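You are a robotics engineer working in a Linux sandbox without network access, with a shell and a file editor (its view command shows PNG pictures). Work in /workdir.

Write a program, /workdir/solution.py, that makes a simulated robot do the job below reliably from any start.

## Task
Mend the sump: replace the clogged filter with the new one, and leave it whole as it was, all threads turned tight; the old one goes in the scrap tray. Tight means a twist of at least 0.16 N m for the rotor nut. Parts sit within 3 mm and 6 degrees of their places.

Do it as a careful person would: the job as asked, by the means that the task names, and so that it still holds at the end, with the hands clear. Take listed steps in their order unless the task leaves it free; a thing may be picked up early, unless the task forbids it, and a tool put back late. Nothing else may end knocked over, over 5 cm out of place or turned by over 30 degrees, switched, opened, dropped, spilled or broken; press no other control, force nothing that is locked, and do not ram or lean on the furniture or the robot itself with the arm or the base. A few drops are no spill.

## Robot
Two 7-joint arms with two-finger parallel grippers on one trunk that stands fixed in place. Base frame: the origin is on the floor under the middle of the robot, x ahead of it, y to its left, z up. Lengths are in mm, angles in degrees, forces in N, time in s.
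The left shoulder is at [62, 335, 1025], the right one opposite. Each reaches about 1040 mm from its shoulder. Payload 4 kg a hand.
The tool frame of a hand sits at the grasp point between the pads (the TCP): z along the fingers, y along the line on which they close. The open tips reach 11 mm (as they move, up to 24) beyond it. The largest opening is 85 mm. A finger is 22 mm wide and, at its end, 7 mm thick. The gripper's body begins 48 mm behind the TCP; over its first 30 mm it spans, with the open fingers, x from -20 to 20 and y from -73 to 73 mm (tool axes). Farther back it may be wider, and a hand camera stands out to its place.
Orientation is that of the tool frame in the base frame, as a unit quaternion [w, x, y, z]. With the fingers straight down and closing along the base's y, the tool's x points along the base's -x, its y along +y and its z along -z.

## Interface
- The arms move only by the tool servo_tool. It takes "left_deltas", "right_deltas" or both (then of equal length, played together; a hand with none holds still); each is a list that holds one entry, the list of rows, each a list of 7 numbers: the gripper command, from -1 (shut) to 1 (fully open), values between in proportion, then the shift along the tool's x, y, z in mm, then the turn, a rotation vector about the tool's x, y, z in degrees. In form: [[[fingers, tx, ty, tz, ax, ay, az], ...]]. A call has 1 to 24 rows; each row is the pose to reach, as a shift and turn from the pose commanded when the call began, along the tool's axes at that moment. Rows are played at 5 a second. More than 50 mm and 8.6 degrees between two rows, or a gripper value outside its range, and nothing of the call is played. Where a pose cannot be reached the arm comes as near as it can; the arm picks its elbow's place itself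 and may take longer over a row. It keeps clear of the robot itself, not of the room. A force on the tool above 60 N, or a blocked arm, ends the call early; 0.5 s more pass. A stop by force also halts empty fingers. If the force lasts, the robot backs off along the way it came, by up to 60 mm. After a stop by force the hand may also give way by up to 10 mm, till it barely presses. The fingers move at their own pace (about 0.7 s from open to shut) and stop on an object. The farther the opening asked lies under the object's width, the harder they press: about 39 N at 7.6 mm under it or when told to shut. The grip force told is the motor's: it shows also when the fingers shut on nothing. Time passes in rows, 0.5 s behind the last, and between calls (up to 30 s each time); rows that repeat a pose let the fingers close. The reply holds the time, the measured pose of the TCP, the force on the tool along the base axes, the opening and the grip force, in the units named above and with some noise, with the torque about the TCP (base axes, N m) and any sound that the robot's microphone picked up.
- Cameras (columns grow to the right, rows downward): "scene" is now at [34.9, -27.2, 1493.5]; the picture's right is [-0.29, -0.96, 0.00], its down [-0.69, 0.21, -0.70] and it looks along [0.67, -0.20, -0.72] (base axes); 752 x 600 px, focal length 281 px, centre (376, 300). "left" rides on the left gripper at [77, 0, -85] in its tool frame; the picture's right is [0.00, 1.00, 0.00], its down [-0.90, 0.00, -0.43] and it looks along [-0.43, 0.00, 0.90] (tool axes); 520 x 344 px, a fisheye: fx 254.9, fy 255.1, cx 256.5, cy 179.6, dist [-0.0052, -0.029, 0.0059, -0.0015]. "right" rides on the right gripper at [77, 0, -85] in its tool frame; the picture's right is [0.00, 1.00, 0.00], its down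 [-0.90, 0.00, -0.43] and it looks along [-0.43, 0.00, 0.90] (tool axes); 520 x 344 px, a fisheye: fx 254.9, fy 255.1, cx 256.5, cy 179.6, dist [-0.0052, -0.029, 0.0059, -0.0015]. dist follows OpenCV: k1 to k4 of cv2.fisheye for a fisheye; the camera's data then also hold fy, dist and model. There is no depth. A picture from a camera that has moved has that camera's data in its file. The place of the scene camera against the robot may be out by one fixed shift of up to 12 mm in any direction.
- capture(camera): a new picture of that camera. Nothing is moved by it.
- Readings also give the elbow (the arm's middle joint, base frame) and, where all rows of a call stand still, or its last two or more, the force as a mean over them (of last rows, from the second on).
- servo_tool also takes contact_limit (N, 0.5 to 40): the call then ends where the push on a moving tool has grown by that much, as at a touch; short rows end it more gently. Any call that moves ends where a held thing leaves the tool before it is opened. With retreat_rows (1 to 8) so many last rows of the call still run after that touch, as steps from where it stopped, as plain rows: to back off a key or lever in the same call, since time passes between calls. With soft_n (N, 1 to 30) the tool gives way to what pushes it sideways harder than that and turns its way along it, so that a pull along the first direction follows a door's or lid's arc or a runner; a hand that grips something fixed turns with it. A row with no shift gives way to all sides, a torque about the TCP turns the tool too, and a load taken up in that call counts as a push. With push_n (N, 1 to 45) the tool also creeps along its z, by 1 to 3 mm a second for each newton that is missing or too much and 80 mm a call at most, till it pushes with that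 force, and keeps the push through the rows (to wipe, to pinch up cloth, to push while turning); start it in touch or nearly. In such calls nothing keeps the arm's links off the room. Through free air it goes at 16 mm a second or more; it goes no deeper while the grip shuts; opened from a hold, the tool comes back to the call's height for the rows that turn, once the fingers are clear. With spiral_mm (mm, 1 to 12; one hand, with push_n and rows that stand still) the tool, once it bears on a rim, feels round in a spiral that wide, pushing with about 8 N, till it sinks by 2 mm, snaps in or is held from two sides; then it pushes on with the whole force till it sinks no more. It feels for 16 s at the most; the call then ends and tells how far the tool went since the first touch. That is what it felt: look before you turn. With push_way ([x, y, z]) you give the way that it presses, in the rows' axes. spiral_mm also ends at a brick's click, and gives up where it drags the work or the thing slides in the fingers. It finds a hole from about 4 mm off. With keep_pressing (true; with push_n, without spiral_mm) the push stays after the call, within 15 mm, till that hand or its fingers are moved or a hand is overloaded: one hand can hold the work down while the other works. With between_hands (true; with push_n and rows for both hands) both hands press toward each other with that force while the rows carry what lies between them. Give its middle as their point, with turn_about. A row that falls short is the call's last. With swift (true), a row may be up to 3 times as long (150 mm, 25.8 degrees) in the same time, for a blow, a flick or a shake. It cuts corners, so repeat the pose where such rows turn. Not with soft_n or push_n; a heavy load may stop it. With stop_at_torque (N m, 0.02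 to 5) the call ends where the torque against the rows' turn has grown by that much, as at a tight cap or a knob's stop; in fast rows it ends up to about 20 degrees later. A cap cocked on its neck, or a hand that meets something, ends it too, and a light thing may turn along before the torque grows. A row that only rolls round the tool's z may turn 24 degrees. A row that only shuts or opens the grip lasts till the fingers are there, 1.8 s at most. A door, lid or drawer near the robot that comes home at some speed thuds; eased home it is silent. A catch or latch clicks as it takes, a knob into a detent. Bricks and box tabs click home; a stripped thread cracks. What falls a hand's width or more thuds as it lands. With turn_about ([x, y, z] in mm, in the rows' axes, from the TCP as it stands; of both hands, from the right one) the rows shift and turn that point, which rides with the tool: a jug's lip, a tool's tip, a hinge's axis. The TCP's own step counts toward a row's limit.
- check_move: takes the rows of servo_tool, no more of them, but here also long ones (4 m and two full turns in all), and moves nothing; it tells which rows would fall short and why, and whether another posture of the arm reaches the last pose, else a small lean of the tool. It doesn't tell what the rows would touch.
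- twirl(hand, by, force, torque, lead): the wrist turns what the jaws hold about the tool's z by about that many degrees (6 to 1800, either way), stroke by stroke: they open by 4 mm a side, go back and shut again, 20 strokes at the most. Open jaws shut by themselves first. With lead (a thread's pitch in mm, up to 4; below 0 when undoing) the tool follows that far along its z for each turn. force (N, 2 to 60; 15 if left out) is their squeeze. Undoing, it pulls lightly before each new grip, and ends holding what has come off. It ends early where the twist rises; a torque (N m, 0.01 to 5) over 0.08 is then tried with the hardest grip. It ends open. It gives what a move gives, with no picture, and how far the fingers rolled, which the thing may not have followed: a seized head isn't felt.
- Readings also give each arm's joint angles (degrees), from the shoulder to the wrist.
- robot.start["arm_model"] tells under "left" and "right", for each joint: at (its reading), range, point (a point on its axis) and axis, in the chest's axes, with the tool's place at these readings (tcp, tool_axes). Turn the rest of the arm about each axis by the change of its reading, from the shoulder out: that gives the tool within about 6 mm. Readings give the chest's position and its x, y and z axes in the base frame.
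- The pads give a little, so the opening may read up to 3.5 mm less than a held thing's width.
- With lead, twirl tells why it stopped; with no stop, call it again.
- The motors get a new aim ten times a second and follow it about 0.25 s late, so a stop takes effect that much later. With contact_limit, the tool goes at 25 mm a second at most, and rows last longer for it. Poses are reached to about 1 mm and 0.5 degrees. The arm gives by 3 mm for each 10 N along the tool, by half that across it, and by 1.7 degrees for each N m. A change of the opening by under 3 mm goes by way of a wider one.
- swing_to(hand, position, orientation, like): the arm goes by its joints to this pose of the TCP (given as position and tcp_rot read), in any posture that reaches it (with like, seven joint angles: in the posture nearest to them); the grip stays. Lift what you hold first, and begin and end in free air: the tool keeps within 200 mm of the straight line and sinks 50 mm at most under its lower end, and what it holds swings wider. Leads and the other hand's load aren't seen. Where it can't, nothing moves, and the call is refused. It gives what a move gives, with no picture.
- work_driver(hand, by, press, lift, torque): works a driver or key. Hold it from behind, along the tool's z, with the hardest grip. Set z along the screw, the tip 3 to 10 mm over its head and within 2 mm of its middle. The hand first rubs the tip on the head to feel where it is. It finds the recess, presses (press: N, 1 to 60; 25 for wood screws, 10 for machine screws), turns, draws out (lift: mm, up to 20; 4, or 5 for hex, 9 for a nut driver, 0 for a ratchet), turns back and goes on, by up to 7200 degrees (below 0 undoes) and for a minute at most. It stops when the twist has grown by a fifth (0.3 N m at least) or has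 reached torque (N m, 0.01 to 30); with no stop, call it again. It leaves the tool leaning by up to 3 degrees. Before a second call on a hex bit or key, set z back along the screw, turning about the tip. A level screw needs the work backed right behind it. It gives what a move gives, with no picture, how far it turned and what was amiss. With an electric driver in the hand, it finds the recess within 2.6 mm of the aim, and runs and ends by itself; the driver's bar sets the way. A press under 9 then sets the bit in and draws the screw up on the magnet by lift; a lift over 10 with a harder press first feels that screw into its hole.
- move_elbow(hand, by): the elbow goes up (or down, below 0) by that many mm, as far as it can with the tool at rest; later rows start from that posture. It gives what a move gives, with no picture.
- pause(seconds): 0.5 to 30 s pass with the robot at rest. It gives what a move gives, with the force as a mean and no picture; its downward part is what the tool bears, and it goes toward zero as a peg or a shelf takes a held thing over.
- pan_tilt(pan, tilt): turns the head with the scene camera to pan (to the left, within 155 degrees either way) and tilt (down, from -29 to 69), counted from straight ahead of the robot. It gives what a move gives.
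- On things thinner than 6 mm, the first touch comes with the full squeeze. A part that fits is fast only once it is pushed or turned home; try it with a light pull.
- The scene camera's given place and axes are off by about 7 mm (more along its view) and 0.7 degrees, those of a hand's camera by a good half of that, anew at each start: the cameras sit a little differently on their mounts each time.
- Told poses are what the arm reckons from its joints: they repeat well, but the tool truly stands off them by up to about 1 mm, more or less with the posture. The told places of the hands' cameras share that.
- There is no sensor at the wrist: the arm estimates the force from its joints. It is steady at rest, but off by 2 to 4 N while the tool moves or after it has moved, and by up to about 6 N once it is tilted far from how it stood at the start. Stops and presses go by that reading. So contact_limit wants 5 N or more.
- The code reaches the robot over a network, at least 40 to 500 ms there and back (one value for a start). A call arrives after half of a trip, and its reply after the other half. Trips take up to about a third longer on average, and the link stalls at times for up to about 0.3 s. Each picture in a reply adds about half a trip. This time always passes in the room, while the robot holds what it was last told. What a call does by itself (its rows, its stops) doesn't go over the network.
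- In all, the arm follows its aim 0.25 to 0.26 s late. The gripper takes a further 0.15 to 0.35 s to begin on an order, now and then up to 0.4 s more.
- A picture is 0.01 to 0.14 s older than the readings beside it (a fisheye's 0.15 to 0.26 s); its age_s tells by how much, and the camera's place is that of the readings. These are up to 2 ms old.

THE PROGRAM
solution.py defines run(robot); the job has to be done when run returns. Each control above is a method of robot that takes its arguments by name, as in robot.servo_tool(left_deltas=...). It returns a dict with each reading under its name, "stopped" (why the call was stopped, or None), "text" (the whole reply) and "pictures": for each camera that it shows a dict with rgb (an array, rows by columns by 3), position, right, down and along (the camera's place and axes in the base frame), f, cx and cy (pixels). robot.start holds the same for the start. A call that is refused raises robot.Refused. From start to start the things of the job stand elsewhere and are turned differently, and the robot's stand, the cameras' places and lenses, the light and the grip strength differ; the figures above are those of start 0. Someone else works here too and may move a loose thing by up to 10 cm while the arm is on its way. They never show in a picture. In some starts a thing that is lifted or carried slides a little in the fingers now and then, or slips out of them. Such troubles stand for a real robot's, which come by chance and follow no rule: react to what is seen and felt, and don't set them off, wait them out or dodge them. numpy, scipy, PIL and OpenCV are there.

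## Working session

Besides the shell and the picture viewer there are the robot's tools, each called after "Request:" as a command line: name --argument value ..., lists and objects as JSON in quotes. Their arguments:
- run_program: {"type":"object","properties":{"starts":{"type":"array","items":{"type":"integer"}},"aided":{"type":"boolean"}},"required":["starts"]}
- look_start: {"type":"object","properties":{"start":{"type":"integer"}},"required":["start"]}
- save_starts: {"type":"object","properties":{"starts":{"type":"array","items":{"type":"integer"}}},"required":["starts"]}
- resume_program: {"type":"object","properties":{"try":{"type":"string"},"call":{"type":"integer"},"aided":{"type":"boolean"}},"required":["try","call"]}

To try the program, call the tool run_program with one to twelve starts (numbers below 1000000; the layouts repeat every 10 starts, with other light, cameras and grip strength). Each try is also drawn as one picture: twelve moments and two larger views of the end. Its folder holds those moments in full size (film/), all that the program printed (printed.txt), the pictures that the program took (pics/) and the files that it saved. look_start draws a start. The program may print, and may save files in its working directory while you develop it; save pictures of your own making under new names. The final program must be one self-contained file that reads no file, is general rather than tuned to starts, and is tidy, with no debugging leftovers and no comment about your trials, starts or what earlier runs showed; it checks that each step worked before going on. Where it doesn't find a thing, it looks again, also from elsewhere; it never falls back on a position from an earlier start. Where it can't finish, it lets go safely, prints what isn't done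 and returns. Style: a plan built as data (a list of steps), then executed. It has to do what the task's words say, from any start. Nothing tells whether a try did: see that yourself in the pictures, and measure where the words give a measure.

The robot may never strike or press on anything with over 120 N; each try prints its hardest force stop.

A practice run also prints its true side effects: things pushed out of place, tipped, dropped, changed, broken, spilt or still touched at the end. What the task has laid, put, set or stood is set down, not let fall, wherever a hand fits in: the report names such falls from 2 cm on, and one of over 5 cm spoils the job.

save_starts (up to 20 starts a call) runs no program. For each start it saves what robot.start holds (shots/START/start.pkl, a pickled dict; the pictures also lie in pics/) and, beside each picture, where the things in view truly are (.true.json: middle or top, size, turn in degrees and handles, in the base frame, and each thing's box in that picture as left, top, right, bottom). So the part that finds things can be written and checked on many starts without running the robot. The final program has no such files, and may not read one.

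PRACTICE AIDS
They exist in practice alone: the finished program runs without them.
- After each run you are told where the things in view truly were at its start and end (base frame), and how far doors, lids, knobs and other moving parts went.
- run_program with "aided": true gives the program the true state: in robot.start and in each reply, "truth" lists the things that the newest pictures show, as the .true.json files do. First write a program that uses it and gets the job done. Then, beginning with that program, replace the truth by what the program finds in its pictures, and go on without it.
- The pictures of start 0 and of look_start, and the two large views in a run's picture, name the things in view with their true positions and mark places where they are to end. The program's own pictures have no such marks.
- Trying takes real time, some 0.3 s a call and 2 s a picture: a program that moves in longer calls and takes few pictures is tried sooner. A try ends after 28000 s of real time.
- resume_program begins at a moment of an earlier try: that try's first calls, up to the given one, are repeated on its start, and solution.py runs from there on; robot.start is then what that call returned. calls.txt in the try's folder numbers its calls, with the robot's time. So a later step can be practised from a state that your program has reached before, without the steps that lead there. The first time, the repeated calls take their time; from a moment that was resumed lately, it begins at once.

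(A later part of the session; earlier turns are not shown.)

```bash
cd /workdir && cat src/4_arm.py src/5_bench.py
```

```text
# ---------------------------------------------------------------- the arm

WRIST_BEHIND = 309.5
MAX_WRIST_REACH = 722.0
MAX_WIND = 135.0


class Trouble(Exception):
    """A move did not go as planned; looking again and another try may mend it."""


class Missing(Trouble):
    """A thing was looked for everywhere, in vain."""


def hand_rotation(yaw, lean=(0.0, 0.0, 0.0)):
    return rot(*lean) @ rot(z=yaw) @ FINGERS_DOWN


def lean_and_yaw(R):
    return swing(-UP, R[:, 2]), twist(R @ FINGERS_DOWN)


class Arm:
    """One arm.  Every move is counted from the measured pose, so errors do not add up."""

    def __init__(self, robot, side):
        self.robot, self.side = robot, side
        self.sign = 1.0 if side == "left" else -1.0
        chest = Pose(robot.start["chest position"], np.array(robot.start["chest axes"]).T)
        self.shoulder = chest(robot.start["arm_model"][side]["point"][1])
        self.read(robot.start)
        self.opening = self.width

    def read(self, reply):
        w, x, y, z = reply[self.side + "_tcp_rot"]
        self.pose = Pose(reply[self.side + "_position"], Rotation.from_quat([x, y, z, w]).as_matrix())
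        self.width = reply[self.side + "_width"]
        self.joints = reply[self.side + "_joint angles"]
        return reply["stopped"]

    def to_wrist(self, pose):
        return pose.p - WRIST_BEHIND * pose.axis - self.shoulder

    def heading(self, point):
        return bearing(point - self.shoulder)

    def wind(self, pose):
        """About how far the last joint is wound from the middle of its range."""
        return wrap(twist(pose.R @ FINGERS_DOWN) - bearing(self.to_wrist(pose)) - 180)

    def strain(self, pose, lift=0.0):
        """How awkward the pose is; infinite where it cannot be reached, or not lifted from."""
        reach = np.maximum(length(self.to_wrist(pose)), length(self.to_wrist(pose.raised(lift))))
        wind, lean = abs(self.wind(pose)), 180 - pose.tilt
        cost = lean + 0.1 * wind + 0.4 * np.maximum(0, reach - 700)
        return np.where((300 < reach) & (reach < MAX_WRIST_REACH) & (wind < MAX_WIND) & (lean < 82),
                        cost, np.inf)

    def within_reach(self, pose):
        """The pose, drawn level toward the shoulder as far as reach needs."""
        wrist = self.to_wrist(pose)
        level = wrist * [1, 1, 0]
        excess = length(level) - np.sqrt(np.maximum(MAX_WRIST_REACH ** 2 - wrist[..., 2] ** 2, 0))
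        return pose.shifted(-np.maximum(excess, 0)[..., None] * unit(level))

    def facing(self, point, back=0.0, wind=0.0, lean=0.0):
        """The pose with the tool's axis through the point, leaning outward as far as reach needs."""
        heading = self.heading(point)
        for outward in np.arange(lean, 50, 3.0):
            pose = Pose(point, hand_rotation(heading + 180 + wind, rot(z=heading) @ [0, -outward, 0]))
            if length(self.to_wrist(pose.backed(back))) < MAX_WRIST_REACH - 12:
                break
        return self.within_reach(pose.backed(back))

    def play(self, poses, **options):
        """Run through the poses; returns why the arm stopped early, or None."""
        fingers = float(np.clip(self.opening / 42.5 - 1, -1, 1))
        for i in range(0, len(poses), 24):
            base = self.pose.inv()
            rows = [[fingers, *map(float, step.p), *map(float, rotvec(step.R))]
                    for step in (base @ pose for pose in poses[i:i + 24])]
            try:
                stopped = self.read(self.robot.servo_tool(**{self.side + "_deltas": [rows]}, **options))
            except self.robot.Refused as refusal:
                stopped = str(refusal)
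            if stopped:
                return stopped
        return None

    def path(self, start, goal, step, least=1):
        """Poses from start to goal, turning the way round that the last joint allows."""
        (lean0, yaw0), (lean1, yaw1) = lean_and_yaw(start.R), lean_and_yaw(goal.R)
        wound = -self.sign * self.joints[6]
        turn = wrap(yaw1 - yaw0)
        if abs(turn) > 30:
            turn = (self.wind(goal) - wound - wrap(self.wind(start) - wound)
                    + wrap(bearing(self.to_wrist(goal)) - bearing(self.to_wrist(start))))
        n = math.ceil(max(length(goal.p - start.p) / step, (abs(turn) + length(lean1 - lean0)) / 7.0, least))
        return [Pose(start.p + (goal.p - start.p) * t,
                     hand_rotation(yaw0 + turn * t, lean0 + (lean1 - lean0) * t))
                for t in np.arange(1, n + 1) / n]

    def move(self, goal, step=30.0, **options):
        return self.play(self.path(self.pose, goal, step) + [goal], **options)

    def settle(self, goal, tolerance=0.6):
        """Take out the little that is left between the measured pose and the goal."""
        for _ in range(2):
            if max(self.pose.apart(goal)) < tolerance or self.move(goal, 2.0):
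                break

    def swing(self, goal):
        """Go to the pose by the joints, into the plain elbow-up posture."""
        x, y, z, w = map(float, Rotation.from_matrix(goal.R).as_quat())
        like = [-self.sign * bearing(self.to_wrist(goal)), 10, 0, 85, 0, 85, -self.sign * self.wind(goal)]
        try:
            self.read(self.robot.swing_to(hand=self.side, position=[float(v) for v in goal.p],
                                          orientation=[w, x, y, z], like=[float(v) for v in like]))
        except self.robot.Refused:
            self.move(goal)

    def set_opening(self, opening):
        self.opening = opening
        return self.play([self.pose])

    def twirl(self, by, **options):
        stopped = self.read(self.robot.twirl(hand=self.side, by=by, force=30, **options))
        return stopped or ""


# ---------------------------------------------------------------- the bench

CELL = 5.0
TALLEST_THING = 62.0
WALL = 1000.0
ROBOT_SPACE = [(0.0, -735.0, 0.0), (0.0, 735.0, 0.0)]      # is free of walls, as far as the bench
ON_BENCH, IN_TRAY, IN_SUMP = "on the bench", "in the scrap tray", "in the sump"


def grown(cells, by):
    return cv2.dilate(cells, cv2.getStructuringElement(cv2.MORPH_ELLIPSE, (2 * round(by / CELL) + 1,) * 2))


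def depth_within(cells):
    return CELL * cv2.distanceTransform(cells, cv2.DIST_L2, 5)


def hover(part):
    """The gap that is kept under a carried part."""
    return 12 + 0.06 * part.shape.radius


class Bench:
    """What stands where, where there is room, and how a part can be gripped."""

    def __init__(self, sump, arm):
        self.sump, self.arm, self.level = sump, arm, sump.p[2]
        self.seats = {part: sump @ part.seat for part in (NUT, ROTOR, BASKET, STRAINER, OLD_FILTER)}
        self.where = dict(self.seats)
        self.seats[NEW_FILTER] = self.seats[OLD_FILTER]
        self.kept = {}      # room that is kept for parts still to come off
        self.origin = sump.p[:2] - 900
        x, y = np.mgrid[0:1800:CELL, 0:1800:CELL] + self.origin[:, None, None]
        self.cells = np.dstack([x, y, np.full(x.shape, self.level)])
        self.green = np.zeros(x.shape, np.uint8)        # cells that have ever been seen bare
        self.bare = np.zeros(x.shape, np.uint8)         # and those that were when last seen

    def things(self, but=None):
        return [(HOUSING, self.sump)] + [(p.shape, pose) for p, pose in self.where.items() if p is not but]

    def fixtures(self):
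        return [thing for thing in self.things() if thing[0] in (HOUSING, LEAFLET.shape)]

    def add_view(self, view, held=None):
        """Note where the view shows the bare bench top, and where something unknown covers it."""
        pixels, green = view.project(self.cells), view.likeness("green")
        steep = length(self.cells - view.camera.p) < 2.6 * (view.camera.p[2] - self.level)
        unknown = view.usable & (green < 0.1) & (view.rgb[..., 1] > 40)
        for shape, pose in self.things(held):
            view.blank(unknown, pose(shape.hull), 5)
        self.bare[steep & (view.at(unknown, pixels) > 0)] = 0
        self.bare[steep & (view.at(green * view.usable, pixels) > 0.5)] = 1
        self.green |= self.bare

    def index(self, points):
        cell = np.clip(np.round((points[..., :2] - self.origin) / CELL), 0, len(self.cells) - 1)
        return tuple(np.moveaxis(cell.astype(int), -1, 0))

    def spanned(self, points):
        outline = cv2.convexHull(np.int32(np.c_[self.index(points)[::-1]]))
        return cv2.fillConvexPoly(np.zeros_like(self.green), outline, 1)

    def footprint(self, shape, pose, border=0.0):
        return grown(self.spanned(pose(shape.hull)), border) > 0

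    def top(self):
        """The cells of the bench top, whether covered or not."""
        _, labels, stats, _ = cv2.connectedComponentsWithStats(self.green)
        return self.spanned(self.cells[labels == 1 + stats[1:, cv2.CC_STAT_AREA].argmax()])

    def free(self):
        return cv2.morphologyEx(self.bare, cv2.MORPH_CLOSE, np.ones((4, 4)))

    def relief(self, but=None):
        """How high the known things stand on each cell."""
        heights = np.zeros(self.green.shape, np.float32)
        for shape, pose in self.things(but):
            points = pose(shape.points(4))
            np.maximum.at(heights, self.index(points), np.float32(points[:, 2] - self.level))
        return heights

    def hazards(self, but, low):
        """The relief with a margin, with whatever may stand where the top is not seen, and walls."""
        unseen = self.free() == 0 if low else np.ones(self.green.shape, bool)
        for shape, pose in self.things(but) if low else []:
            unseen[self.footprint(shape, pose, 15)] = False
        room = self.spanned(np.r_[self.cells[self.top() > 0], ROBOT_SPACE])
        heights = np.maximum(self.relief(but), np.float32(TALLEST_THING * unseen))
        return np.where(depth_within(room) < 30, WALL, grown(heights, 10))

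    def rise_needed(self, points, many, heights):
        """How far each of many poses must rise for its points to be above the heights."""
        points = many(points)
        return (heights[self.index(points)] + self.level - points[..., 2]).max(-1)

    def open_ground(self, places, eye=None):
        """Those of the places at which a loose thing can stand on the bench, and be seen by the eye."""
        keep = grown(self.top(), 20)[self.index(places)] > 0
        for shape, pose in self.fixtures():
            points = pose.inv()(np.c_[places, np.full(len(places), self.level + 20)])
            keep &= shape.gap(points) > 5
            if eye is not None:
                keep &= ~shape.hides(pose.inv()(eye), points)
        return places[keep]

    def possible(self, part, pose):
        """Whether the part can be there without going through what is fixed."""
        return all(gap_between(part.shape, pose, *fixture) > -4 for fixture in self.fixtures())

    def tumbled(self, part, centre, count):
        """Random poses in which a dropped part may have come to rest about the centre."""
        shape, random = part.shape, np.random.default_rng(0)
        if shape.is_round:
            tilts = random.choice(np.r_[np.repeat(part.rests, 30), 0:180:2], count)
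        else:
            tilts = random.normal(0, 14, count)
        turns = np.c_[random.uniform(0, 360, count), tilts, random.uniform(0, 360, count)]
        R = Rotation.from_euler("ZXZ", turns, degrees=True).as_matrix()
        p = centre + np.c_[random.normal(0, 55, (count, 2)), np.zeros(count)] - R @ shape.middle
        heights = self.relief(part)
        heights[self.footprint(Shape([Cylinder(10, 0, 1, POST_X)]), self.sump, CELL)] = 0
        for some in np.array_split(np.arange(count), 20):
            p[some, 2] += self.rise_needed(shape.hull[::3], Pose(p[some], R[some]), heights)
        if part in self.seats:
            some = np.flatnonzero(abs(tilts) < 30)[:count // 10]
            pivot = np.array([POST_X * (part is STRAINER), 0, 0])
            p[some] = (self.seats[part](pivot) - R[some] @ pivot
                       + np.outer(random.uniform(0, part.entry, len(some)), UP))
        return Pose(p, R)

    def height(self, shape, pose):
        return pose(shape.hull)[:, 2].min() - self.level

    def clearance(self, shape, pose, but=None):
        """The least gap between the shape and the bench with what stands on it."""
        return min(self.height(shape, pose), *(gap_between(shape, pose, *t) for t in self.things(but)))

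    def place_of(self, part, pose):
        """Where the part is at rest in this pose; None if it is nowhere proper."""
        if part in self.seats:
            x, y, z = self.seats[part].inv()(pose.p)
            turned = abs(wrap(pose.yaw - self.sump.yaw)) if part is STRAINER else 0
            if math.hypot(x, y) < 4 and -4 < z < (12 if part is NUT else 3) and max(pose.tilt, turned) < 4:
                return IN_SUMP
            x, y, z = self.where.get(TRAY, self.sump).inv()(pose(part.shape.middle))
            if abs(x) < 55 and abs(y) < 45 and z < 45:
                return IN_TRAY
        flat = min(abs(pose.tilt - tilt) for tilt in part.rests) < 4
        return ON_BENCH if flat and self.height(part.shape, pose) < 3 else None

    def hand_fits(self, part, hand, opening, margin):
        """Whether the open hand can come to this pose along its own axis."""
        return all(self.clearance(hand_shape(opening), hand.backed(back), part) >= least
                   for back, least in ((0, 0.5), (7, margin), (25, margin), (45, margin)))

    def room_for(self, part):
        """For each cell, how far it is to anything but bare bench top."""
        free = self.free()
        for shape, pose in self.things(part) + [(p.shape, s) for p, s in self.kept.items() if p is not part]:
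            if self.height(shape, pose) < 10:
                free[self.footprint(shape, pose)] = 0
        return depth_within(free)

    def spots(self, part, tilt=0):
        """Poses in which the part can be put on the bench, and how poor each one is."""
        shape, room, inside = part.shape, self.room_for(part), depth_within(self.top())
        places = self.cells[::3, ::3][room[::3, ::3] > 20][:, :2]
        reach = length(places - self.arm.shoulder[:2])
        many = resting_poses(part, tilt, self.level, places[(reach > 380) & (reach < 780)], 15.0)
        corners = map(np.linspace, shape.hull.min(0), shape.hull.max(0), (7, 5, 2))
        under = self.index(many(list(itertools.product(*corners))))
        margin, outward = room[under].min(1), many.p - self.arm.shoulder
        reach = length(outward[:, :2])
        cost = (-np.minimum(margin, 35) - 0.4 * np.minimum(inside[under].min(1), 160 if shape.is_round else 90)
                + 0.12 * np.maximum(0, reach - 590) + 0.2 * np.maximum(0, reach - 680)
                + 0.09 * length(many.p - self.seats[part].p))
        if not shape.is_round:
            cost += 12 * abs(np.sin(np.radians(many.yaw - bearing(outward))))
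        any_turn = shape.is_round and not tilt
        best = np.argsort(cost)
        best = best[margin[best] >= 10][:120 if any_turn else 1200]
        choices = list(itertools.product(best, ALL_ROUND if any_turn else [0]))
        return [many[i].spun(spin) for i, spin in choices], np.array([cost[i] for i, _ in choices])

    def targets(self, part, to):
        """Poses that the part may be brought to, and how poor each one is."""
        if to == ON_BENCH:
            return self.spots(part)
        place = self.seats[part] if to == IN_SUMP else self.where[TRAY].raised(TRAY_FLOOR)
        poses = [place.spun(spin) for spin in (ALL_ROUND if part.shape.is_round else [0])]
        return poses, np.zeros(len(poses))

    def lift_from(self, part, pose):
        """How far the part must rise from this pose to be free."""
        seat = self.seats[part]
        if length((pose.p - seat.p)[:2]) < 20:
            return max(seat.p[2] + part.entry + 8 - pose.p[2], 10)
        return hover(part)

    def plan(self, part, pose, grips, targets):
        """The least awkward (grip, opening, target) that takes the part from its pose to a target.

        With no pose, the part is in the hand already.
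        """
        poses, costs = targets
        if not poses:
            return None
        many, options = Pose.stack(poses), []
        for grip in grips:
            here = self.arm.strain(pose @ grip.pose, max(self.lift_from(part, pose), 40)) if pose else 0.0
            if np.isfinite(here):
                there = costs + self.arm.strain(many @ grip.pose, max(self.lift_from(part, poses[0]), 40))
                if np.isfinite(there.min()):
                    options.append((here + there.min(), grip, there))
        options.sort(key=lambda option: option[0])
        for play, margin in ((16, 6), (9, 2)):
            for _, grip, there in options:
                opening = round(grip.width + play)
                if not pose or (gap_between(hand_shape(opening), grip.pose, part.shape, Pose()) > 0.5
                                and self.hand_fits(part, pose @ grip.pose, opening, margin)):
                    for i in np.argsort(there)[:40]:
                        if np.isfinite(there[i]) and self.hand_fits(part, poses[i] @ grip.pose, opening, margin):
                            return grip, opening, poses[i]
        return None

    def keep_room(self, parts):
        """Keep room on the bench for each of the parts, in this order of choice."""
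        built_in = {part: self.where.pop(part) for part in parts}
        for part in parts:
            plan = self.plan(part, self.seats[part], part.grips, self.spots(part))
            if plan:
                self.kept[part] = plan[2]
        self.where.update(built_in)
```

```bash
cd /workdir && cat src/6_mover.py
```

```text
# ---------------------------------------------------------------- getting about

TOUCH = 7.0             # the push that ends a careful move
LEG = 120.0             # how far a part is carried between two looks
DETOURS = list(itertools.product((-220, -150, -90, -45, 45, 90, 150, 220), ((0, 0.4), (0.2, 0.8), (0.6, 1))))


class Mover:
    """Moves the working hand, and what it holds, clear of everything."""

    arm = bench = held = grip = None

    def held_pose(self, hand):
        return hand @ self.grip.pose.inv()

    def check_hold(self, stopped=None):
        if self.held and (self.arm.width < self.grip.width - 6 or "left the tool" in (stopped or "")):
            self.bench.where[self.held], self.held = self.held_pose(self.arm.pose), None
            raise Trouble("it slipped out of the fingers")

    def check_free(self, stopped):
        self.check_hold(stopped)
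        if stopped:
            raise Trouble(f"the arm was stopped: {stopped}")

    def feel(self, goal, step):
        """Move till the goal or a touch that repeats; returns how far short the hand stays."""
        short = math.inf
        for _ in range(4):
            stopped = self.arm.move(goal, step, contact_limit=TOUCH)
            self.check_hold(stopped)
            before, short = short, length(goal.p - self.arm.pose.p)
            if not stopped or before - short < 1.5:
                break
        return short

    def body(self):
        """Points all through the hand and what it holds, in the tool frame."""
        if not self.held:
            return np.r_[hand_shape(85).points(13), hand_shape(20).points(13)]
        return np.r_[hand_shape(round(self.grip.width)).points(13),
                     self.grip.pose.inv()(self.held.shape.points(13))]

    def route(self, goal, heights, aside=0.0, between=(0.2, 0.8)):
        """Poses on the way to the goal, each as low as the heights allow."""
        arm, start, body = self.arm, self.arm.pose, self.body()
        span = (goal.p - start.p) * [1, 1, 0]
        corners = np.outer([0, *between, 1], span) + np.outer([0, aside, aside, 0], np.cross(UP, unit(span)))
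        along = np.r_[0, np.cumsum(length(np.diff(corners, axis=0)) + 1e-6)]
        way = Pose.stack([start] + arm.path(start, goal, math.inf, along[-1] / (10 if self.held else 25)))
        for k in (0, 1):
            way.p[:, k] = start.p[k] + np.interp(np.linspace(0, along[-1], len(way.p)), along, corners[:, k])
        for _ in range(2):
            z = way.p[:, 2] + self.bench.rise_needed(body, way, heights)
            z = maximum_filter1d(z, 3) + (hover(self.held) if self.held else 10)
            z[0], z[-1] = max(z[0], start.p[2]), max(z[-1], goal.p[2])
            if not self.held:
                z = np.minimum(np.maximum.accumulate(z), np.maximum.accumulate(z[::-1])[::-1])
            if z.max() > self.bench.level + WALL:
                return None
            way = arm.within_reach(way.raised(z - way.p[:, 2]))
        return way

    def drop(self, way):
        return self.held_pose(way)(self.held.shape.hull)[..., 2].min(1) - self.bench.level

    def safest_route(self, goal, heights):
        """The way on which the held part stays lowest, and farthest from the bench's edges."""
        inside = depth_within(self.bench.top())

        def risk(way):
            exposure = (10 + self.drop(way)) * (1 + 3 * ramp(inside[self.bench.index(way.p)], 200, 40))
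            return length(np.diff(way.p, axis=0)) @ exposure[1:]

        detours = DETOURS if length((goal.p - self.arm.pose.p)[:2]) > 70 else []
        ways = [self.route(goal, heights, *detour) for detour in [()] + detours]
        return min(filter(None, ways), key=risk, default=None)

    def travel(self, goal, opening=None, leg=math.inf):
        """Go to the goal, or stop at a low point after the length of a leg."""
        arm, step = self.arm, 10.5 if self.held else 28
        heights = self.bench.hazards(self.held, low=bool(self.held))
        way = self.safest_route(goal, heights) if self.held else self.route(goal, heights)
        if not way:
            raise Trouble("there is no free way")
        poses = [way[i] for i in range(len(way.p))] + [goal]
        if self.held:
            gone = np.r_[0, np.cumsum(length(np.diff(way.p[:, :2], axis=0)))]
            halts = np.flatnonzero((gone > leg) & (gone < gone[-1] - 50) & (self.drop(way) < hover(self.held) + 5))
            poses = poses[:halts[0] + 1] if len(halts) else poses
        if arm.pose.apart(poses[0])[0] > 2:
            self.check_free(arm.move(poses[0], 5, contact_limit=25))
        if opening:
            arm.opening = opening
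        rows = [row for a, b in zip(poses, poses[1:])
                for row in arm.path(a, b, step if b is not goal else min(step, 12))]
        self.check_free(arm.play(rows + rows[-1:]))
        if max(arm.pose.apart(poses[-1])) > 8:
            raise Trouble("the arm does not get there")
```

```bash
cd /workdir && cat src/7_scout.py src/8_job.py; cat devtail.py drop.py
```

```text
# ---------------------------------------------------------------- finding things

MAYBE, SURE, CERTAIN = 0.5, 0.64, 0.8      # merits of a fit
AS_EXPECTED = 0.14                         # added for a thing that is just where it should be
SURVEY_VIEWS = [(190, 0, 0), (70, -90, 0), (70, -90, 28), (70, 0, 28), (70, 90, 28), (70, 90, 0), (60, 0, 0)]


class Scout(Mover):
    """Finds things with the camera of the working hand."""

    def __init__(self, robot):
        self.robot = robot
        self.arms = [Arm(robot, side) for side in ("left", "right")]
        self.casts = {name: colour_cast(np.asarray(picture["rgb"]))
                      for name, picture in robot.start["pictures"].items()}
        self.mounts = {arm: arm.pose.inv() @ camera_pose(robot.start["pictures"][arm.side])
                       for arm in self.arms}
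        self.correction = Pose()

    def capture(self, camera):
        return View(self.robot.capture(camera=camera)["pictures"][camera], self.casts[camera])

    def snap(self, arm=None):
        """Take a picture, and bring what is known up to date with it."""
        arm = arm or self.arm
        view = self.capture(arm.side)
        view.camera = view.told @ self.correction
        view.hand = arm.pose = view.told @ self.mounts[arm].inv()
        view.mask_fingers(arm.width)
        if self.held:
            self.refit_grip(view)
            view.mask(self.held_pose(view.hand)(self.held.shape.hull), 6)
        if self.bench:
            self.follow_moved(view)
            self.bench.add_view(view, self.held)
        return view

    def refit_grip(self, view):
        """See whether the held part has slid in the fingers."""
        expected = self.held_pose(view.hand)
        pads = view.hand([0, 0, tip_reach(self.grip.width) - PAD_DEPTH])
        pose = find_in_hand(self.held, expected, pads, view)
        shift, turn = expected.apart(pose)
        if shift > 1.8 or turn > 2.2:
            self.grip = self.grip._replace(pose=pose.inv() @ view.hand)

    def follow_moved(self, view):
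        """Where the view shows bare bench top in the place of a thing, look for it round about."""
        bench, bare = self.bench, cv2.erode(view.likeness("green") * view.usable, np.ones((3, 3))) > 0.5
        for part, pose in list(bench.where.items()):
            if (part not in (self.held, LEAFLET) and bench.place_of(part, pose) == ON_BENCH
                    and view.at(bare, view.project(pose(part.shape.core))).any()):
                score, found = self.find_on_bench(part, [view], pose.p, 130, part.rests[:1])
                if score > CERTAIN:
                    bench.where[part] = turned_like(part, found, pose)

    def look_at(self, point, wind=0.0):
        """A view of the point from above; None where the hand has no room for it."""
        heights = self.bench.hazards(self.held, low=False)
        for back in range(130, 300, 20):
            hand = self.arm.facing(point, back, wind)
            if self.bench.rise_needed(self.body(), hand, heights) < -20:
                self.travel(hand, None if self.held else 85)
                return self.snap()
        return None

    def sight_sump(self):
        """Rough poses of the sump, from high views in which an orange nut lies by a blue basket."""
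        pan = self.robot.start["head pan, tilt"][0]
        for turn, outward in ((0, 18), (30, 0), (-30, 35), (0, -10)):
            for arm in self.arms:
                aside = arm.shoulder + rot(z=arm.sign * outward) @ [400, 0, 110]
                arm.swing(arm.facing(aside, lean=22))
            if turn or outward < 0:
                self.robot.pan_tilt(pan=pan + turn, tilt=45)
            scene = self.capture("scene")
            for arm in reversed(self.arms):
                for sump in sumps_in([scene, self.snap(arm)]):
                    yield sump, scene

    def measure_sump(self, rough):
        """The sump's pose, fitted together with the camera's mounting; None if it is not a sump."""
        arm, views, pixels = self.arm, [], []
        for back, wind, lean in SURVEY_VIEWS:
            self.check_free(arm.move(arm.facing(rough((0, 0, STUD_Z + 3)), back, wind, lean)))
            view = self.snap()
            expected = view.project(rough(NUT_MIDDLE))
            blobs = [middle for middle, _ in view.blobs("orange", 120) if length(middle - expected) < 70]
            if not blobs:
                return None, views
            views.append(view)
            pixels.append(min(blobs, key=lambda middle: length(middle - expected)))
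        nut, shift = triangulate(views, pixels, trust=0.05)
        for view in views:
            view.camera = view.told @ Pose(shift)
        turns = [rough.R @ rot(z=turn) for turn in np.arange(-24, 25, 1.5)]
        sump = max((Pose(nut - R @ NUT_MIDDLE, R) for R in turns), key=lambda s: support(WHOLE_SUMP, s, views))
        sump, correction = calibrate(views, sump, Pose(shift), (5, 4, 4, 3, 3, 2, 2, 2))
        if support(WHOLE_SUMP, sump, views) < 0.4:
            return None, views
        self.correction = correction
        return sump, views

    def survey(self):
        """Find the sump and the things round it, and keep room for the parts that come off."""
        for rough, scene in self.sight_sump():
            self.arm = min(self.arms, key=lambda arm: length(arm.shoulder - rough.p))
            sump, views = self.measure_sump(rough)
            if sump:
                break
        else:
            raise Trouble("the sump is not to be seen")
        bench = self.bench = Bench(sump, self.arm)
        for view in [scene] + views:
            bench.add_view(view)
        for part in (LEAFLET, NEW_FILTER, TRAY):
            fits = [self.find_on_bench(part, [view], sump.p, 700, part.rests[:1])
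                    for view in views + [scene] * (part is TRAY)]
            if part is LEAFLET:
                poses = [refine(part.shape, pose, views, LEVEL) for _, pose in fits if pose]
                fits = [(merit(part.shape, pose, views), pose) for pose in poses]
            score, pose = best_of(fits)
            if score > MAYBE:
                bench.where[part] = pose
        self.locate(NEW_FILTER)
        self.locate(TRAY)
        bench.keep_room([STRAINER, ROTOR, BASKET, NUT])

    def find_on_bench(self, part, views, centre, radius, tilts):
        bench, eye = self.bench, views[0].camera.p
        places = places_round(centre, radius, 6 if part.shape.radius < 150 else 12)
        places = bench.open_ground(places[length(places - eye[:2]) < 2.2 * (eye[2] - bench.level)], eye)
        return best_of(fit for fit in find_resting(part, views, bench.level, places, tilts)
                       if bench.possible(part, fit[1]))

    def find_seated(self, part, views):
        """Fit of a part that is in its seat, or stuck a little above it."""
        shape, seat = part.exposed, self.bench.seats[part]
        starts, spin = [seat], 0 if shape.is_round else 2
        if part is ROTOR:
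            turns = Pose.stack([seat.spun(turn) for turn in range(-90, 90, 2)])
            starts.append(turns[score_poses(shape, turns, views, 2.5).argmax()])
        pose = max((refine(shape, start.raised(up), views, (2, 2, 3, 2, 2, spin))
                    for start in starts for up in (0, 4, 8)), key=lambda fit: merit(shape, fit, views))
        if self.bench.place_of(part, pose) == IN_SUMP:
            up = pose.p[2] - seat.p[2]
            level = Pose(seat.p + UP * up * (up > 3), rot(z=pose.yaw))
            pose = refine(shape, level, views, (2, 2, 0.2, 0, 0, spin))
        return part_merit(part, pose, views, built_in=True) + AS_EXPECTED, pose

    def find_tumbled(self, part, views, centre):
        """Fit of a part that may lie anyhow about the centre."""
        many = self.bench.tumbled(part, centre, 20000 if part.shape.is_round else 80000)
        spread = (4, 4, 4) + (min(12.0, 400 / part.shape.radius),) * 3
        poses = [refine(part.shape, pose, views, FREE) for pose in search(part.shape, many, views, spread, seeds=60)]
        return best_of((part_merit(part, pose, views) - 0.04, pose) for pose in poses)

    def guesses(self, part, views, near):
        """Fits of the part to the views, beginning with the likeliest places."""
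        bench, middle = self.bench, near(part.shape.middle)
        place = bench.place_of(part, near)
        if part in bench.seats and length((near.p - bench.seats[part].p)[:2]) < 60:
            yield self.find_seated(part, views)
        if place != IN_SUMP:
            pose = refine(part.shape, near, views, LEVEL if place == ON_BENCH else (3, 3, 1, 1.5, 1.5, 1.5))
            yield part_merit(part, pose, views) + AS_EXPECTED * (max(near.apart(pose)) < 4), pose
        if part is not TRAY and TRAY in bench.where and length(near.p - bench.where[TRAY].p) < 200:
            floor = bench.where[TRAY].raised(TRAY_FLOOR).p
            yield best_of(find_resting(part, views, floor[2], places_round(floor, 60, 6), part.rests))
        yield self.find_on_bench(part, views, middle, 30, part.rests)
        yield self.find_on_bench(part, views, middle, 400, part.rests)

    def recognise(self, part, views, near):
        """The best fit of the part to the views, and its merit."""
        best = (0.0, None)
        for guess in self.guesses(part, views, near):
            best = best_of([best, guess])
            if best[0] > CERTAIN:
                break
        score, pose = best
        return score, pose and turned_like(part, pose, near)

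    def examine(self, part, point, near, closely):
        """Look for the part about the point, from three sides unless one look is enough."""
        views, fits = [], []
        for view in filter(None, (self.look_at(point, wind) for wind in (0, 80, -80))):
            views.append(view)
            fits.append(self.recognise(part, [view], near))
            score, pose = fits[-1]
            if score > CERTAIN and (not closely or length((pose.p - point)[:2]) > 100):
                return fits[-1]
        if not views:
            return 0.0, None
        joint = best_of([self.recognise(part, views, best_of(fits)[1] or near), self.find_tumbled(part, views, point)])
        return joint if joint[0] > SURE else best_of([joint, *fits])

    def search_points(self, part, centre):
        """Points to examine: where the part was, the sump, then whatever a sweep shows like it."""
        bench = self.bench
        yield centre
        if part in bench.seats and length((centre - bench.sump.p)[:2]) > 50:
            yield bench.sump((0, 0, RIM_Z))
        sweep = bench.open_ground(places_round(centre, 900, 180))
        sweep = sweep[length(sweep - self.arm.shoulder[:2]) < 850]
        for xy in sweep[np.argsort(length(sweep - centre[:2]))]:
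            view = self.look_at(np.r_[xy, bench.level + 60])
            score, pose = self.find_on_bench(part, [view], xy, 400, part.rests) if view else (0.0, None)
            if score > MAYBE:
                yield pose(part.shape.middle)

    def locate(self, part, closely=False):
        """Find the part, wherever it is now."""
        last = self.bench.where.get(part, self.bench.sump)
        for point in self.search_points(part, last(part.shape.middle)):
            score, pose = self.examine(part, point, last, closely)
            if score > MAYBE and length((pose(part.shape.middle) - point)[:2]) > 80:
                score, pose = self.examine(part, pose(part.shape.middle), pose, closely)
            if score > SURE:
                self.bench.where[part] = pose
                return pose
        raise Missing(f"the {part.name} is not to be seen")


# ---------------------------------------------------------------- handling the parts

TRIES = 7
STAND_OFF = 45.0        # from a grip back to where the hand has a last look
PITCH = 1.25
TIGHT = 0.35            # N m, about twice what the nut needs


class Job(Scout):
    """Picks the parts up, and puts them down or builds them in."""

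    def choose_grip(self, part, to):
        """A grip that takes the part to its goal or else to a better pose on the bench."""
        bench = self.bench
        pose = bench.where[part]
        if part.shape.is_round:
            side = np.cross(UP, pose.axis if 8 < pose.tilt < 172 else pose.p - self.arm.shoulder)
            pose = bench.where[part] = pose.spun(bearing(side @ pose.R) - 90)
        straight = [grip for grip in part.grips if grip.lean == 0]
        grips = straight if part is NUT and bench.place_of(part, pose) == IN_SUMP else part.grips
        plan = bench.plan(part, pose, straight if part is NUT and to == IN_SUMP else grips,
                          bench.targets(part, to))
        if plan:
            return to, plan
        for tilt in part.rests[:2]:
            plan = bench.plan(part, pose, grips, bench.spots(part, tilt))
            if plan:
                return ON_BENCH, plan
        raise Trouble("it cannot be gripped where it lies")

    def approach(self, hand):
        """From the stand-off, bring the open fingers round what they are to grip."""
        near = hand.backed(STAND_OFF - 15)
        self.check_free(self.arm.move(near, 8))
        self.arm.settle(near, 0.8)
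        if self.feel(hand, 4) > 2.5:
            self.arm.move(near, 8)
            raise Trouble("the fingers met something on the way to it")
        self.arm.settle(hand)

    def reach_for(self, part, to):
        """Bring the fingers round the part; returns the grip, and where it can go with that."""
        bench = self.bench
        for _ in range(4):
            via, (grip, opening, target) = self.choose_grip(part, to)
            before = bench.where[part]
            self.travel((before @ grip.pose).backed(STAND_OFF), opening)
            score, pose = self.recognise(part, [self.snap()], before)
            if score < MAYBE:
                raise Trouble("it is no longer where it was seen")
            bench.where[part] = pose
            if max(before.apart(pose)) < 6:
                self.approach(pose @ grip.pose)
                return grip, via, target
        raise Trouble("it is not seen twice in the same place")

    def pick(self, part, to):
        """Grip the part and lift it; returns where it can go with that grip."""
        arm, bench = self.arm, self.bench
        grip, via, target = self.reach_for(part, to)
        pose = bench.where[part]
        arm.set_opening(0)
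        if abs(arm.width - grip.width + 1) > 4:
            self.let_go(grip.width)
            raise Trouble("the fingers did not close on it as they should")
        in_hand = arm.pose.inv() @ pose
        between_pads = in_hand(grip.pose([0, 0, tip_reach(grip.width) - PAD_DEPTH]))
        self.held, self.grip = part, grip._replace(pose=in_hand.shifted([0, -between_pads[1], 0]).inv())
        if part is NUT and bench.place_of(part, pose) == IN_SUMP:
            self.unscrew()
        elif bench.place_of(part, pose) == ON_BENCH:
            bench.bare[bench.footprint(part.shape, pose, 15)] = 1
        rise = bench.lift_from(part, self.held_pose(arm.pose))
        self.check_free(arm.move(arm.pose.raised(rise), 5, contact_limit=25))
        return via, target

    def unscrew(self):
        for _ in range(6):
            if "come off" in self.arm.twirl(-720, lead=-PITCH):
                return
        self.held = None
        self.let_go(self.grip.width)
        raise Trouble("it does not come off")

    def aim(self, to, target):
        """The target as it was if that still serves, else a new one for the part as it is held."""
        bench, part = self.bench, self.held
        if target and to == IN_TRAY:
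            target = Pose(bench.where[TRAY].raised(TRAY_FLOOR).p, target.R)
        if target and to == ON_BENCH and bench.room_for(part)[bench.footprint(part.shape, target)].min() < 5:
            target = None
        plan = (target and bench.plan(part, None, [self.grip], ([target], np.zeros(1)))
                or bench.plan(part, None, [self.grip], bench.targets(part, to)))
        if not plan:
            raise Trouble(f"as it is held it cannot be put {to}")
        return plan[2]

    def carry(self, to, target):
        """Take the held part to just over its target, with looks on the way; returns the target."""
        arm, bench = self.arm, self.bench
        for looks in range(12):
            target = self.aim(to, target)
            over = (target @ self.grip.pose).raised(bench.lift_from(self.held, target))
            gap = max(arm.pose.apart(over))
            if looks and gap < 12:
                if gap > 2.5:
                    self.check_free(arm.move(over, 5, contact_limit=25))
                return target
            self.travel(over, leg=LEG)
            view = self.snap()
            if to == IN_TRAY and length(arm.pose.p - over.p) < 10:
                score, pose = self.recognise(TRAY, [view], bench.where[TRAY])
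                bench.where[TRAY] = pose if score > MAYBE else self.locate(TRAY)
        raise Trouble(f"it cannot be carried to its place {to}")

    def put(self, to, target=None):
        """Leave the held part at its goal; returns whether it is seen there afterwards."""
        bench, part = self.bench, self.held
        target = self.carry(to, target)
        if to == IN_SUMP:
            self.insert(target)
        else:
            self.set_down(target)
        bench.kept.pop(part, None)
        self.let_go(self.grip.width)
        score, pose = self.recognise(part, [self.snap()], bench.where[part])
        if score > MAYBE:
            bench.where[part] = pose
        return score > SURE and bench.place_of(part, pose) == to

    def set_down(self, target):
        """Lower the held part till it stands."""
        for _ in range(2):
            below = (target @ self.grip.pose).raised(-5)
            if self.feel(below, 2.5) < 11:
                return
            self.snap()
        raise Trouble("something is in the way under it")

    def insert(self, target):
        """Lower the held part into its seat, feeling round for it where it meets a rim."""
        arm, part = self.arm, self.held

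        def left_to_go():
            return arm.pose.p[2] - (target @ self.grip.pose).p[2]

        home = 11 if part is NUT else 3
        arm.settle((target @ self.grip.pose).raised(part.entry + 6))
        self.feel((target @ self.grip.pose).raised(-4), 2.5)
        for _ in range(3):
            if left_to_go() > home:
                self.snap()
            if left_to_go() <= home:
                return
            self.check_hold(arm.play([arm.pose] * 3, push_n=10, spiral_mm=4,
                                     push_way=[float(v) for v in -UP @ arm.pose.R]))
            self.feel(arm.pose.raised(-left_to_go() - 4), 2.5)
        if left_to_go() > home:
            raise Trouble("it does not go in")

    def let_go(self, width):
        """Open the fingers and draw them back."""
        arm = self.arm
        if self.held:
            self.bench.where[self.held], self.held = self.held_pose(arm.pose), None
        arm.set_opening(width + 10)
        arm.move(arm.within_reach(arm.pose.backed(STAND_OFF)), 8)

    def put_aside(self):
        """Put the held part on the bench, upright if its grip allows."""
        bench, part = self.bench, self.held
        for tilt in part.rests:
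            plan = bench.plan(part, None, [self.grip], bench.spots(part, tilt))
            if plan:
                return self.put(ON_BENCH, plan[2])
        self.feel(self.arm.pose.raised(-250), 4)
        return self.let_go(self.grip.width)

    def uncover(self, part, to):
        """Free a part that has dropped under the rotor."""
        bench = self.bench
        pose, rotor = bench.where[part], bench.where[ROTOR]
        if part is NUT and pose.p[2] < rotor.p[2] and gap_between(
                part.shape, Pose(np.r_[pose.p[:2], rotor.p[2]], pose.R), ROTOR.shape, rotor) < 12:
            self.bring(ROTOR, ON_BENCH)
            self.bring(part, ON_BENCH)
            if to == IN_SUMP:
                self.bring(ROTOR, IN_SUMP)

    def bring(self, part, to):
        """Get the part to its goal, trying again after each trouble."""
        for attempt in range(TRIES):
            try:
                if self.held:
                    self.put_aside()
                self.locate(part, closely=attempt > 0)
                self.uncover(part, to)
                if self.bench.place_of(part, self.bench.where[part]) == to != IN_SUMP:
                    return
                via, target = self.pick(part, to)
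                if self.put(via, target) and via == to:
                    return
            except Trouble as trouble:
                print(f"{part.name}: {trouble}")
                if isinstance(trouble, Missing) and attempt > 1:
                    break
        raise Trouble(f"the {part.name} could not be put {to}")

    def turn_nut_home(self):
        """Turn the nut till the twist rises; returns whether it is then down on its seat."""
        arm, bench = self.arm, self.bench
        grip, _, _ = self.reach_for(NUT, IN_SUMP)
        stops = (arm.twirl(720, lead=PITCH, torque=TIGHT) for _ in range(5))
        tight = any("torque" in stop for stop in stops) and "torque" in arm.twirl(60, lead=PITCH, torque=TIGHT)
        self.let_go(grip.width + 4)
        score, pose = self.find_seated(NUT, [self.snap()])
        bench.where[NUT] = pose
        return tight and score > SURE and pose.p[2] - bench.seats[NUT].p[2] < 3.5

    def tighten_nut(self):
        for _ in range(3):
            try:
                if self.turn_nut_home():
                    return
                print(f"{NUT.name}: it is not tight on its seat")
            except Trouble as trouble:
                print(f"{NUT.name}: {trouble}")
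            self.bring(NUT, IN_SUMP)
        raise Trouble(f"the {NUT.name} does not get tight")

    def align_rotor(self):
        """Turn the rotor back by one of its arms if it has spun along with the nut."""
        arm, bench = self.arm, self.bench
        for _ in range(3):
            pose = self.locate(ROTOR)
            turn = twist(pose.R.T @ turned_like(ROTOR, bench.seats[ROTOR], pose).R)
            if abs(turn) < 3:
                return
            grip = min(ROTOR_ARM_GRIPS, key=lambda g: arm.strain(pose @ g.pose, STAND_OFF)
                       + arm.strain(pose.spun(turn) @ g.pose, STAND_OFF))
            self.travel((pose @ grip.pose).backed(STAND_OFF), grip.width + 16)
            self.approach(pose @ grip.pose)
            arm.set_opening(grip.width + 3)
            turns = np.linspace(0, turn + math.copysign(1, turn), 2 + int(abs(turn) / 3))
            arm.play([pose.spun(angle) @ grip.pose for angle in turns], contact_limit=12)
            bench.where[ROTOR] = pose.spun(turn)
            self.let_go(grip.width)
        raise Trouble(f"the {ROTOR.name} does not stay in line")

    def withdraw(self):
        """Put down what is still held, and take the hand away."""
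        try:
            if self.held:
                self.put_aside()
        except Trouble:
            if self.held:
                self.feel(self.arm.pose.raised(-250), 4)
                self.let_go(self.grip.width)
        if self.bench:
            self.travel(self.arm.facing(self.arm.shoulder + [400, 0, 90]))


# ---------------------------------------------------------------- the plan

PLAN = [
    ("find the sump, the new filter and the tray", Job.survey, ()),
    ("unscrew the rotor nut", Job.bring, (NUT, ON_BENCH)),
    ("lift off the spray rotor", Job.bring, (ROTOR, ON_BENCH)),
    ("take out the basket", Job.bring, (BASKET, ON_BENCH)),
    ("lift off the strainer", Job.bring, (STRAINER, ON_BENCH)),
    ("put the clogged filter in the scrap tray", Job.bring, (OLD_FILTER, IN_TRAY)),
    ("put the new filter in", Job.bring, (NEW_FILTER, IN_SUMP)),
    ("put the strainer back", Job.bring, (STRAINER, IN_SUMP)),
    ("put the basket back", Job.bring, (BASKET, IN_SUMP)),
    ("put the spray rotor back", Job.bring, (ROTOR, IN_SUMP)),
    ("set the rotor nut on its stud", Job.bring, (NUT, IN_SUMP)),
    ("turn the rotor nut tight", Job.tighten_nut, ()),
    ("see that the rotor stands as it did", Job.align_rotor, ()),
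    ("see that the clogged filter is still in the tray", Job.bring, (OLD_FILTER, IN_TRAY)),
]


def run(robot):
    job = Job(robot)
    for number, (_, action, arguments) in enumerate(PLAN):
        try:
            action(job, *arguments)
        except Trouble as trouble:
            print(f"Stopped: {trouble}. Not done: " + "; ".join(step[0] for step in PLAN[number:]) + ".")
            break
    else:
        print("The filter is replaced and the sump is whole again.")
    try:
        job.withdraw()
    except Trouble as trouble:
        print(f"The hand could not be taken away: {trouble}.")


# ======== development logging
import pickle as _pk, time as _tm, traceback as _tb
_LOG=open('log.txt','w'); _VIEWS=[]; _ST={'t':0,'n':0,'truth':None,'pic':0}
def _log(*a):
    print('%3d %6.1f'%(_ST['n'],_ST['t']),*a,file=_LOG,flush=True)
def _ps(p): return 'None' if p is None else '%s y%.1f t%.1f'%(p.p.round(1),p.yaw,p.tilt)
def _tr(part):
    n={'new filter':'filter'}.get(part.name,part.name)
    for t in _ST['truth'] or []:
        if t['name']==n and 'centre' in t: return 'TRUE %s y%s t%s z%s'%(t['centre'],t['yaw'],t['tilt'],t['foot_top_z'][0])
    return ''
class _Robot:
    def __init__(s,r): s.r=r; s.start=r.start; s.Refused=r.Refused
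    def __getattr__(s,k):
        f=getattr(s.r,k)
        def g(**a):
            try: r=f(**a)
            except s.Refused as e: _log('REFUSED',k,e); raise
            _ST['n']+=1; _ST['t']=r.get('time_s',_ST['t'])
            if k=='capture': _ST['truth']=r.get('truth'); _ST['pic']=r['pictures'][a['camera']]; _ST['cam']=a['camera']
            else:
                o={x:(y if not isinstance(y,list) else '') for x,y in a.items() if not x.endswith('deltas')}
                rows=a.get('right_deltas') or a.get('left_deltas')
                extra=[l for l in r['text'].split('\n') if l.split(':')[0] not in r and l.strip()]
                snd={x:r[x] for x in r if 'sound' in x or 'heard' in x}
                _log('   .',k,len(rows[0]) if rows else '',o or '',r['right_position'],'F',r['right_force'],'w',r['right_width'],'q',[round(q) for q in r['right_joint angles']],*(['STOP:',r['stopped']] if r['stopped'] else []),snd or '',' | '.join(extra)[:300])
                new={x:r[x] for x in r if x not in s.start and x not in snd and 'allow a turn' not in x and 'mean force' not in x and 'stopped in' not in x}
                if new: _log('     +',new)
            return r
        return g
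def _wrap(cls,name,after):
    f=getattr(cls,name)
    def g(self,*a,**k):
        t=_tm.process_time(); r=f(self,*a,**k); after(self,a,r,_tm.process_time()-t); return r
    setattr(cls,name,g)
def _snap(j,a,v,dt):
    b=j.bench; T=lambda p:(p.p,p.R)
    pic=dict(_ST['pic']); pic['rgb']=cv2.imencode('.png',np.asarray(pic['rgb']))[1]
    _pk.dump(dict(pic=pic,cast=j.casts[_ST['cam']],hand=T(v.hand),camera=T(v.camera),w=(a[0] if a else j.arm).width,held=j.held and j.held.name,
        grip=j.held and T(j.grip.pose),where=b and {p.name:T(q) for p,q in b.where.items()},sump=b and T(b.sump),truth=_ST['truth']),open('v%03d.pkl'%_ST['n'],'wb'))
_wrap(Scout,'snap',_snap)
_wrap(Scout,'measure_sump',lambda j,a,r,dt:_log('SUMP',_ps(r[0]),j.correction.p.round(1),_tr(STRAINER)))
_wrap(Scout,'recognise',lambda j,a,r,dt:_log('SEE',a[0].name,'%.2f'%r[0],_ps(r[1]),_tr(a[0]),'%.1fs'%dt))
_wrap(Job,'choose_grip',lambda j,a,r,dt:_log('PLAN',a[0].name,r[0],'lean',r[1][0].lean,'open',r[1][1],'wind %.0f'%j.arm.wind(j.bench.where[a[0]]@r[1][0].pose),'->',_ps(r[1][2]),'wind %.0f'%j.arm.wind(r[1][2]@r[1][0].pose),'%.1fs'%dt))
_fih=find_in_hand
def find_in_hand(part,expected,pads,view):
    p=_fih(part,expected,pads,view); H=view.hand.R
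    _log('INHAND',part.name,'%.2f'%merit(part.shape,p,[view]),'d',((p.p-expected.p)@H).round(1),'rot',(rotvec(p.R@expected.R.T)@H).round(1),_ps(p),_tr(part)); return p
_wrap(Job,'put',lambda j,a,r,dt:_log('PUT',a[0],r))
_ins=Job.insert
def _insert(j,target):
    _log('INSERT',j.held.name,_ps(target),'hand',(target@j.grip.pose).p.round(1)); _ins(j,target)
Job.insert=_insert
_ti=Trouble.__init__
def _tinit(s,*a): _log('TROUBLE',*a); _ti(s,*a)
Trouble.__init__=_tinit
_run=run
def run(robot):
    try: _run(_Robot(robot))
    except Exception: _log(_tb.format_exc()); raise
    _log('END')


# ======== practice only: let parts fall on purpose, to exercise the recovery
_RNG=np.random.default_rng(int(_tm.time()*1e6)%2**32); _D={'left':None,'job':None,'done':set()}
_P=0.55
_pick0=Job.pick
def _pick(j,part,to):
    _D['job']=j; key=(part.name,to); _D['left']=None
    if key not in _D['done']:
        _D['done'].add(key)
        if _RNG.random()<_P: _D['left']=int(_RNG.integers(2,75))
    return _pick0(j,part,to)
Job.pick=_pick
_ga=_Robot.__getattr__
def _ga2(s,k):
    g=_ga(s,k)
    if k!='servo_tool': return g
    def h(**a):
        j=_D['job']; rows=a.get('right_deltas',[[]])[0]
        if _D['left'] is not None and j.held and a.get('contact_limit')!=TOUCH and 'push_n' not in a:
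            i=_D['left']; _D['left']-=len(rows)
            if i<len(rows):
                _D['left']=None; _log('DROP',j.held.name,'row',i,'of',len(rows),'at',_ps(j.held_pose(j.arm.pose@Pose(rows[i][1:4],rot(*rows[i][4:])))))
                rows=[list(r) for r in rows[:i+4 if _RNG.random()<.5 else 24]]
                while len(rows)<min(i+4,24): rows.append(list(rows[-1]))
                for r in rows[min(i,20):i+4]: r[0]=(j.grip.width+8)/42.5-1
                r=g(right_deltas=[rows]); r=dict(r); r['stopped']='the held thing left the tool'; return r
        return g(**a)
    return h
_Robot.__getattr__=_ga2
del PLAN[11]
```

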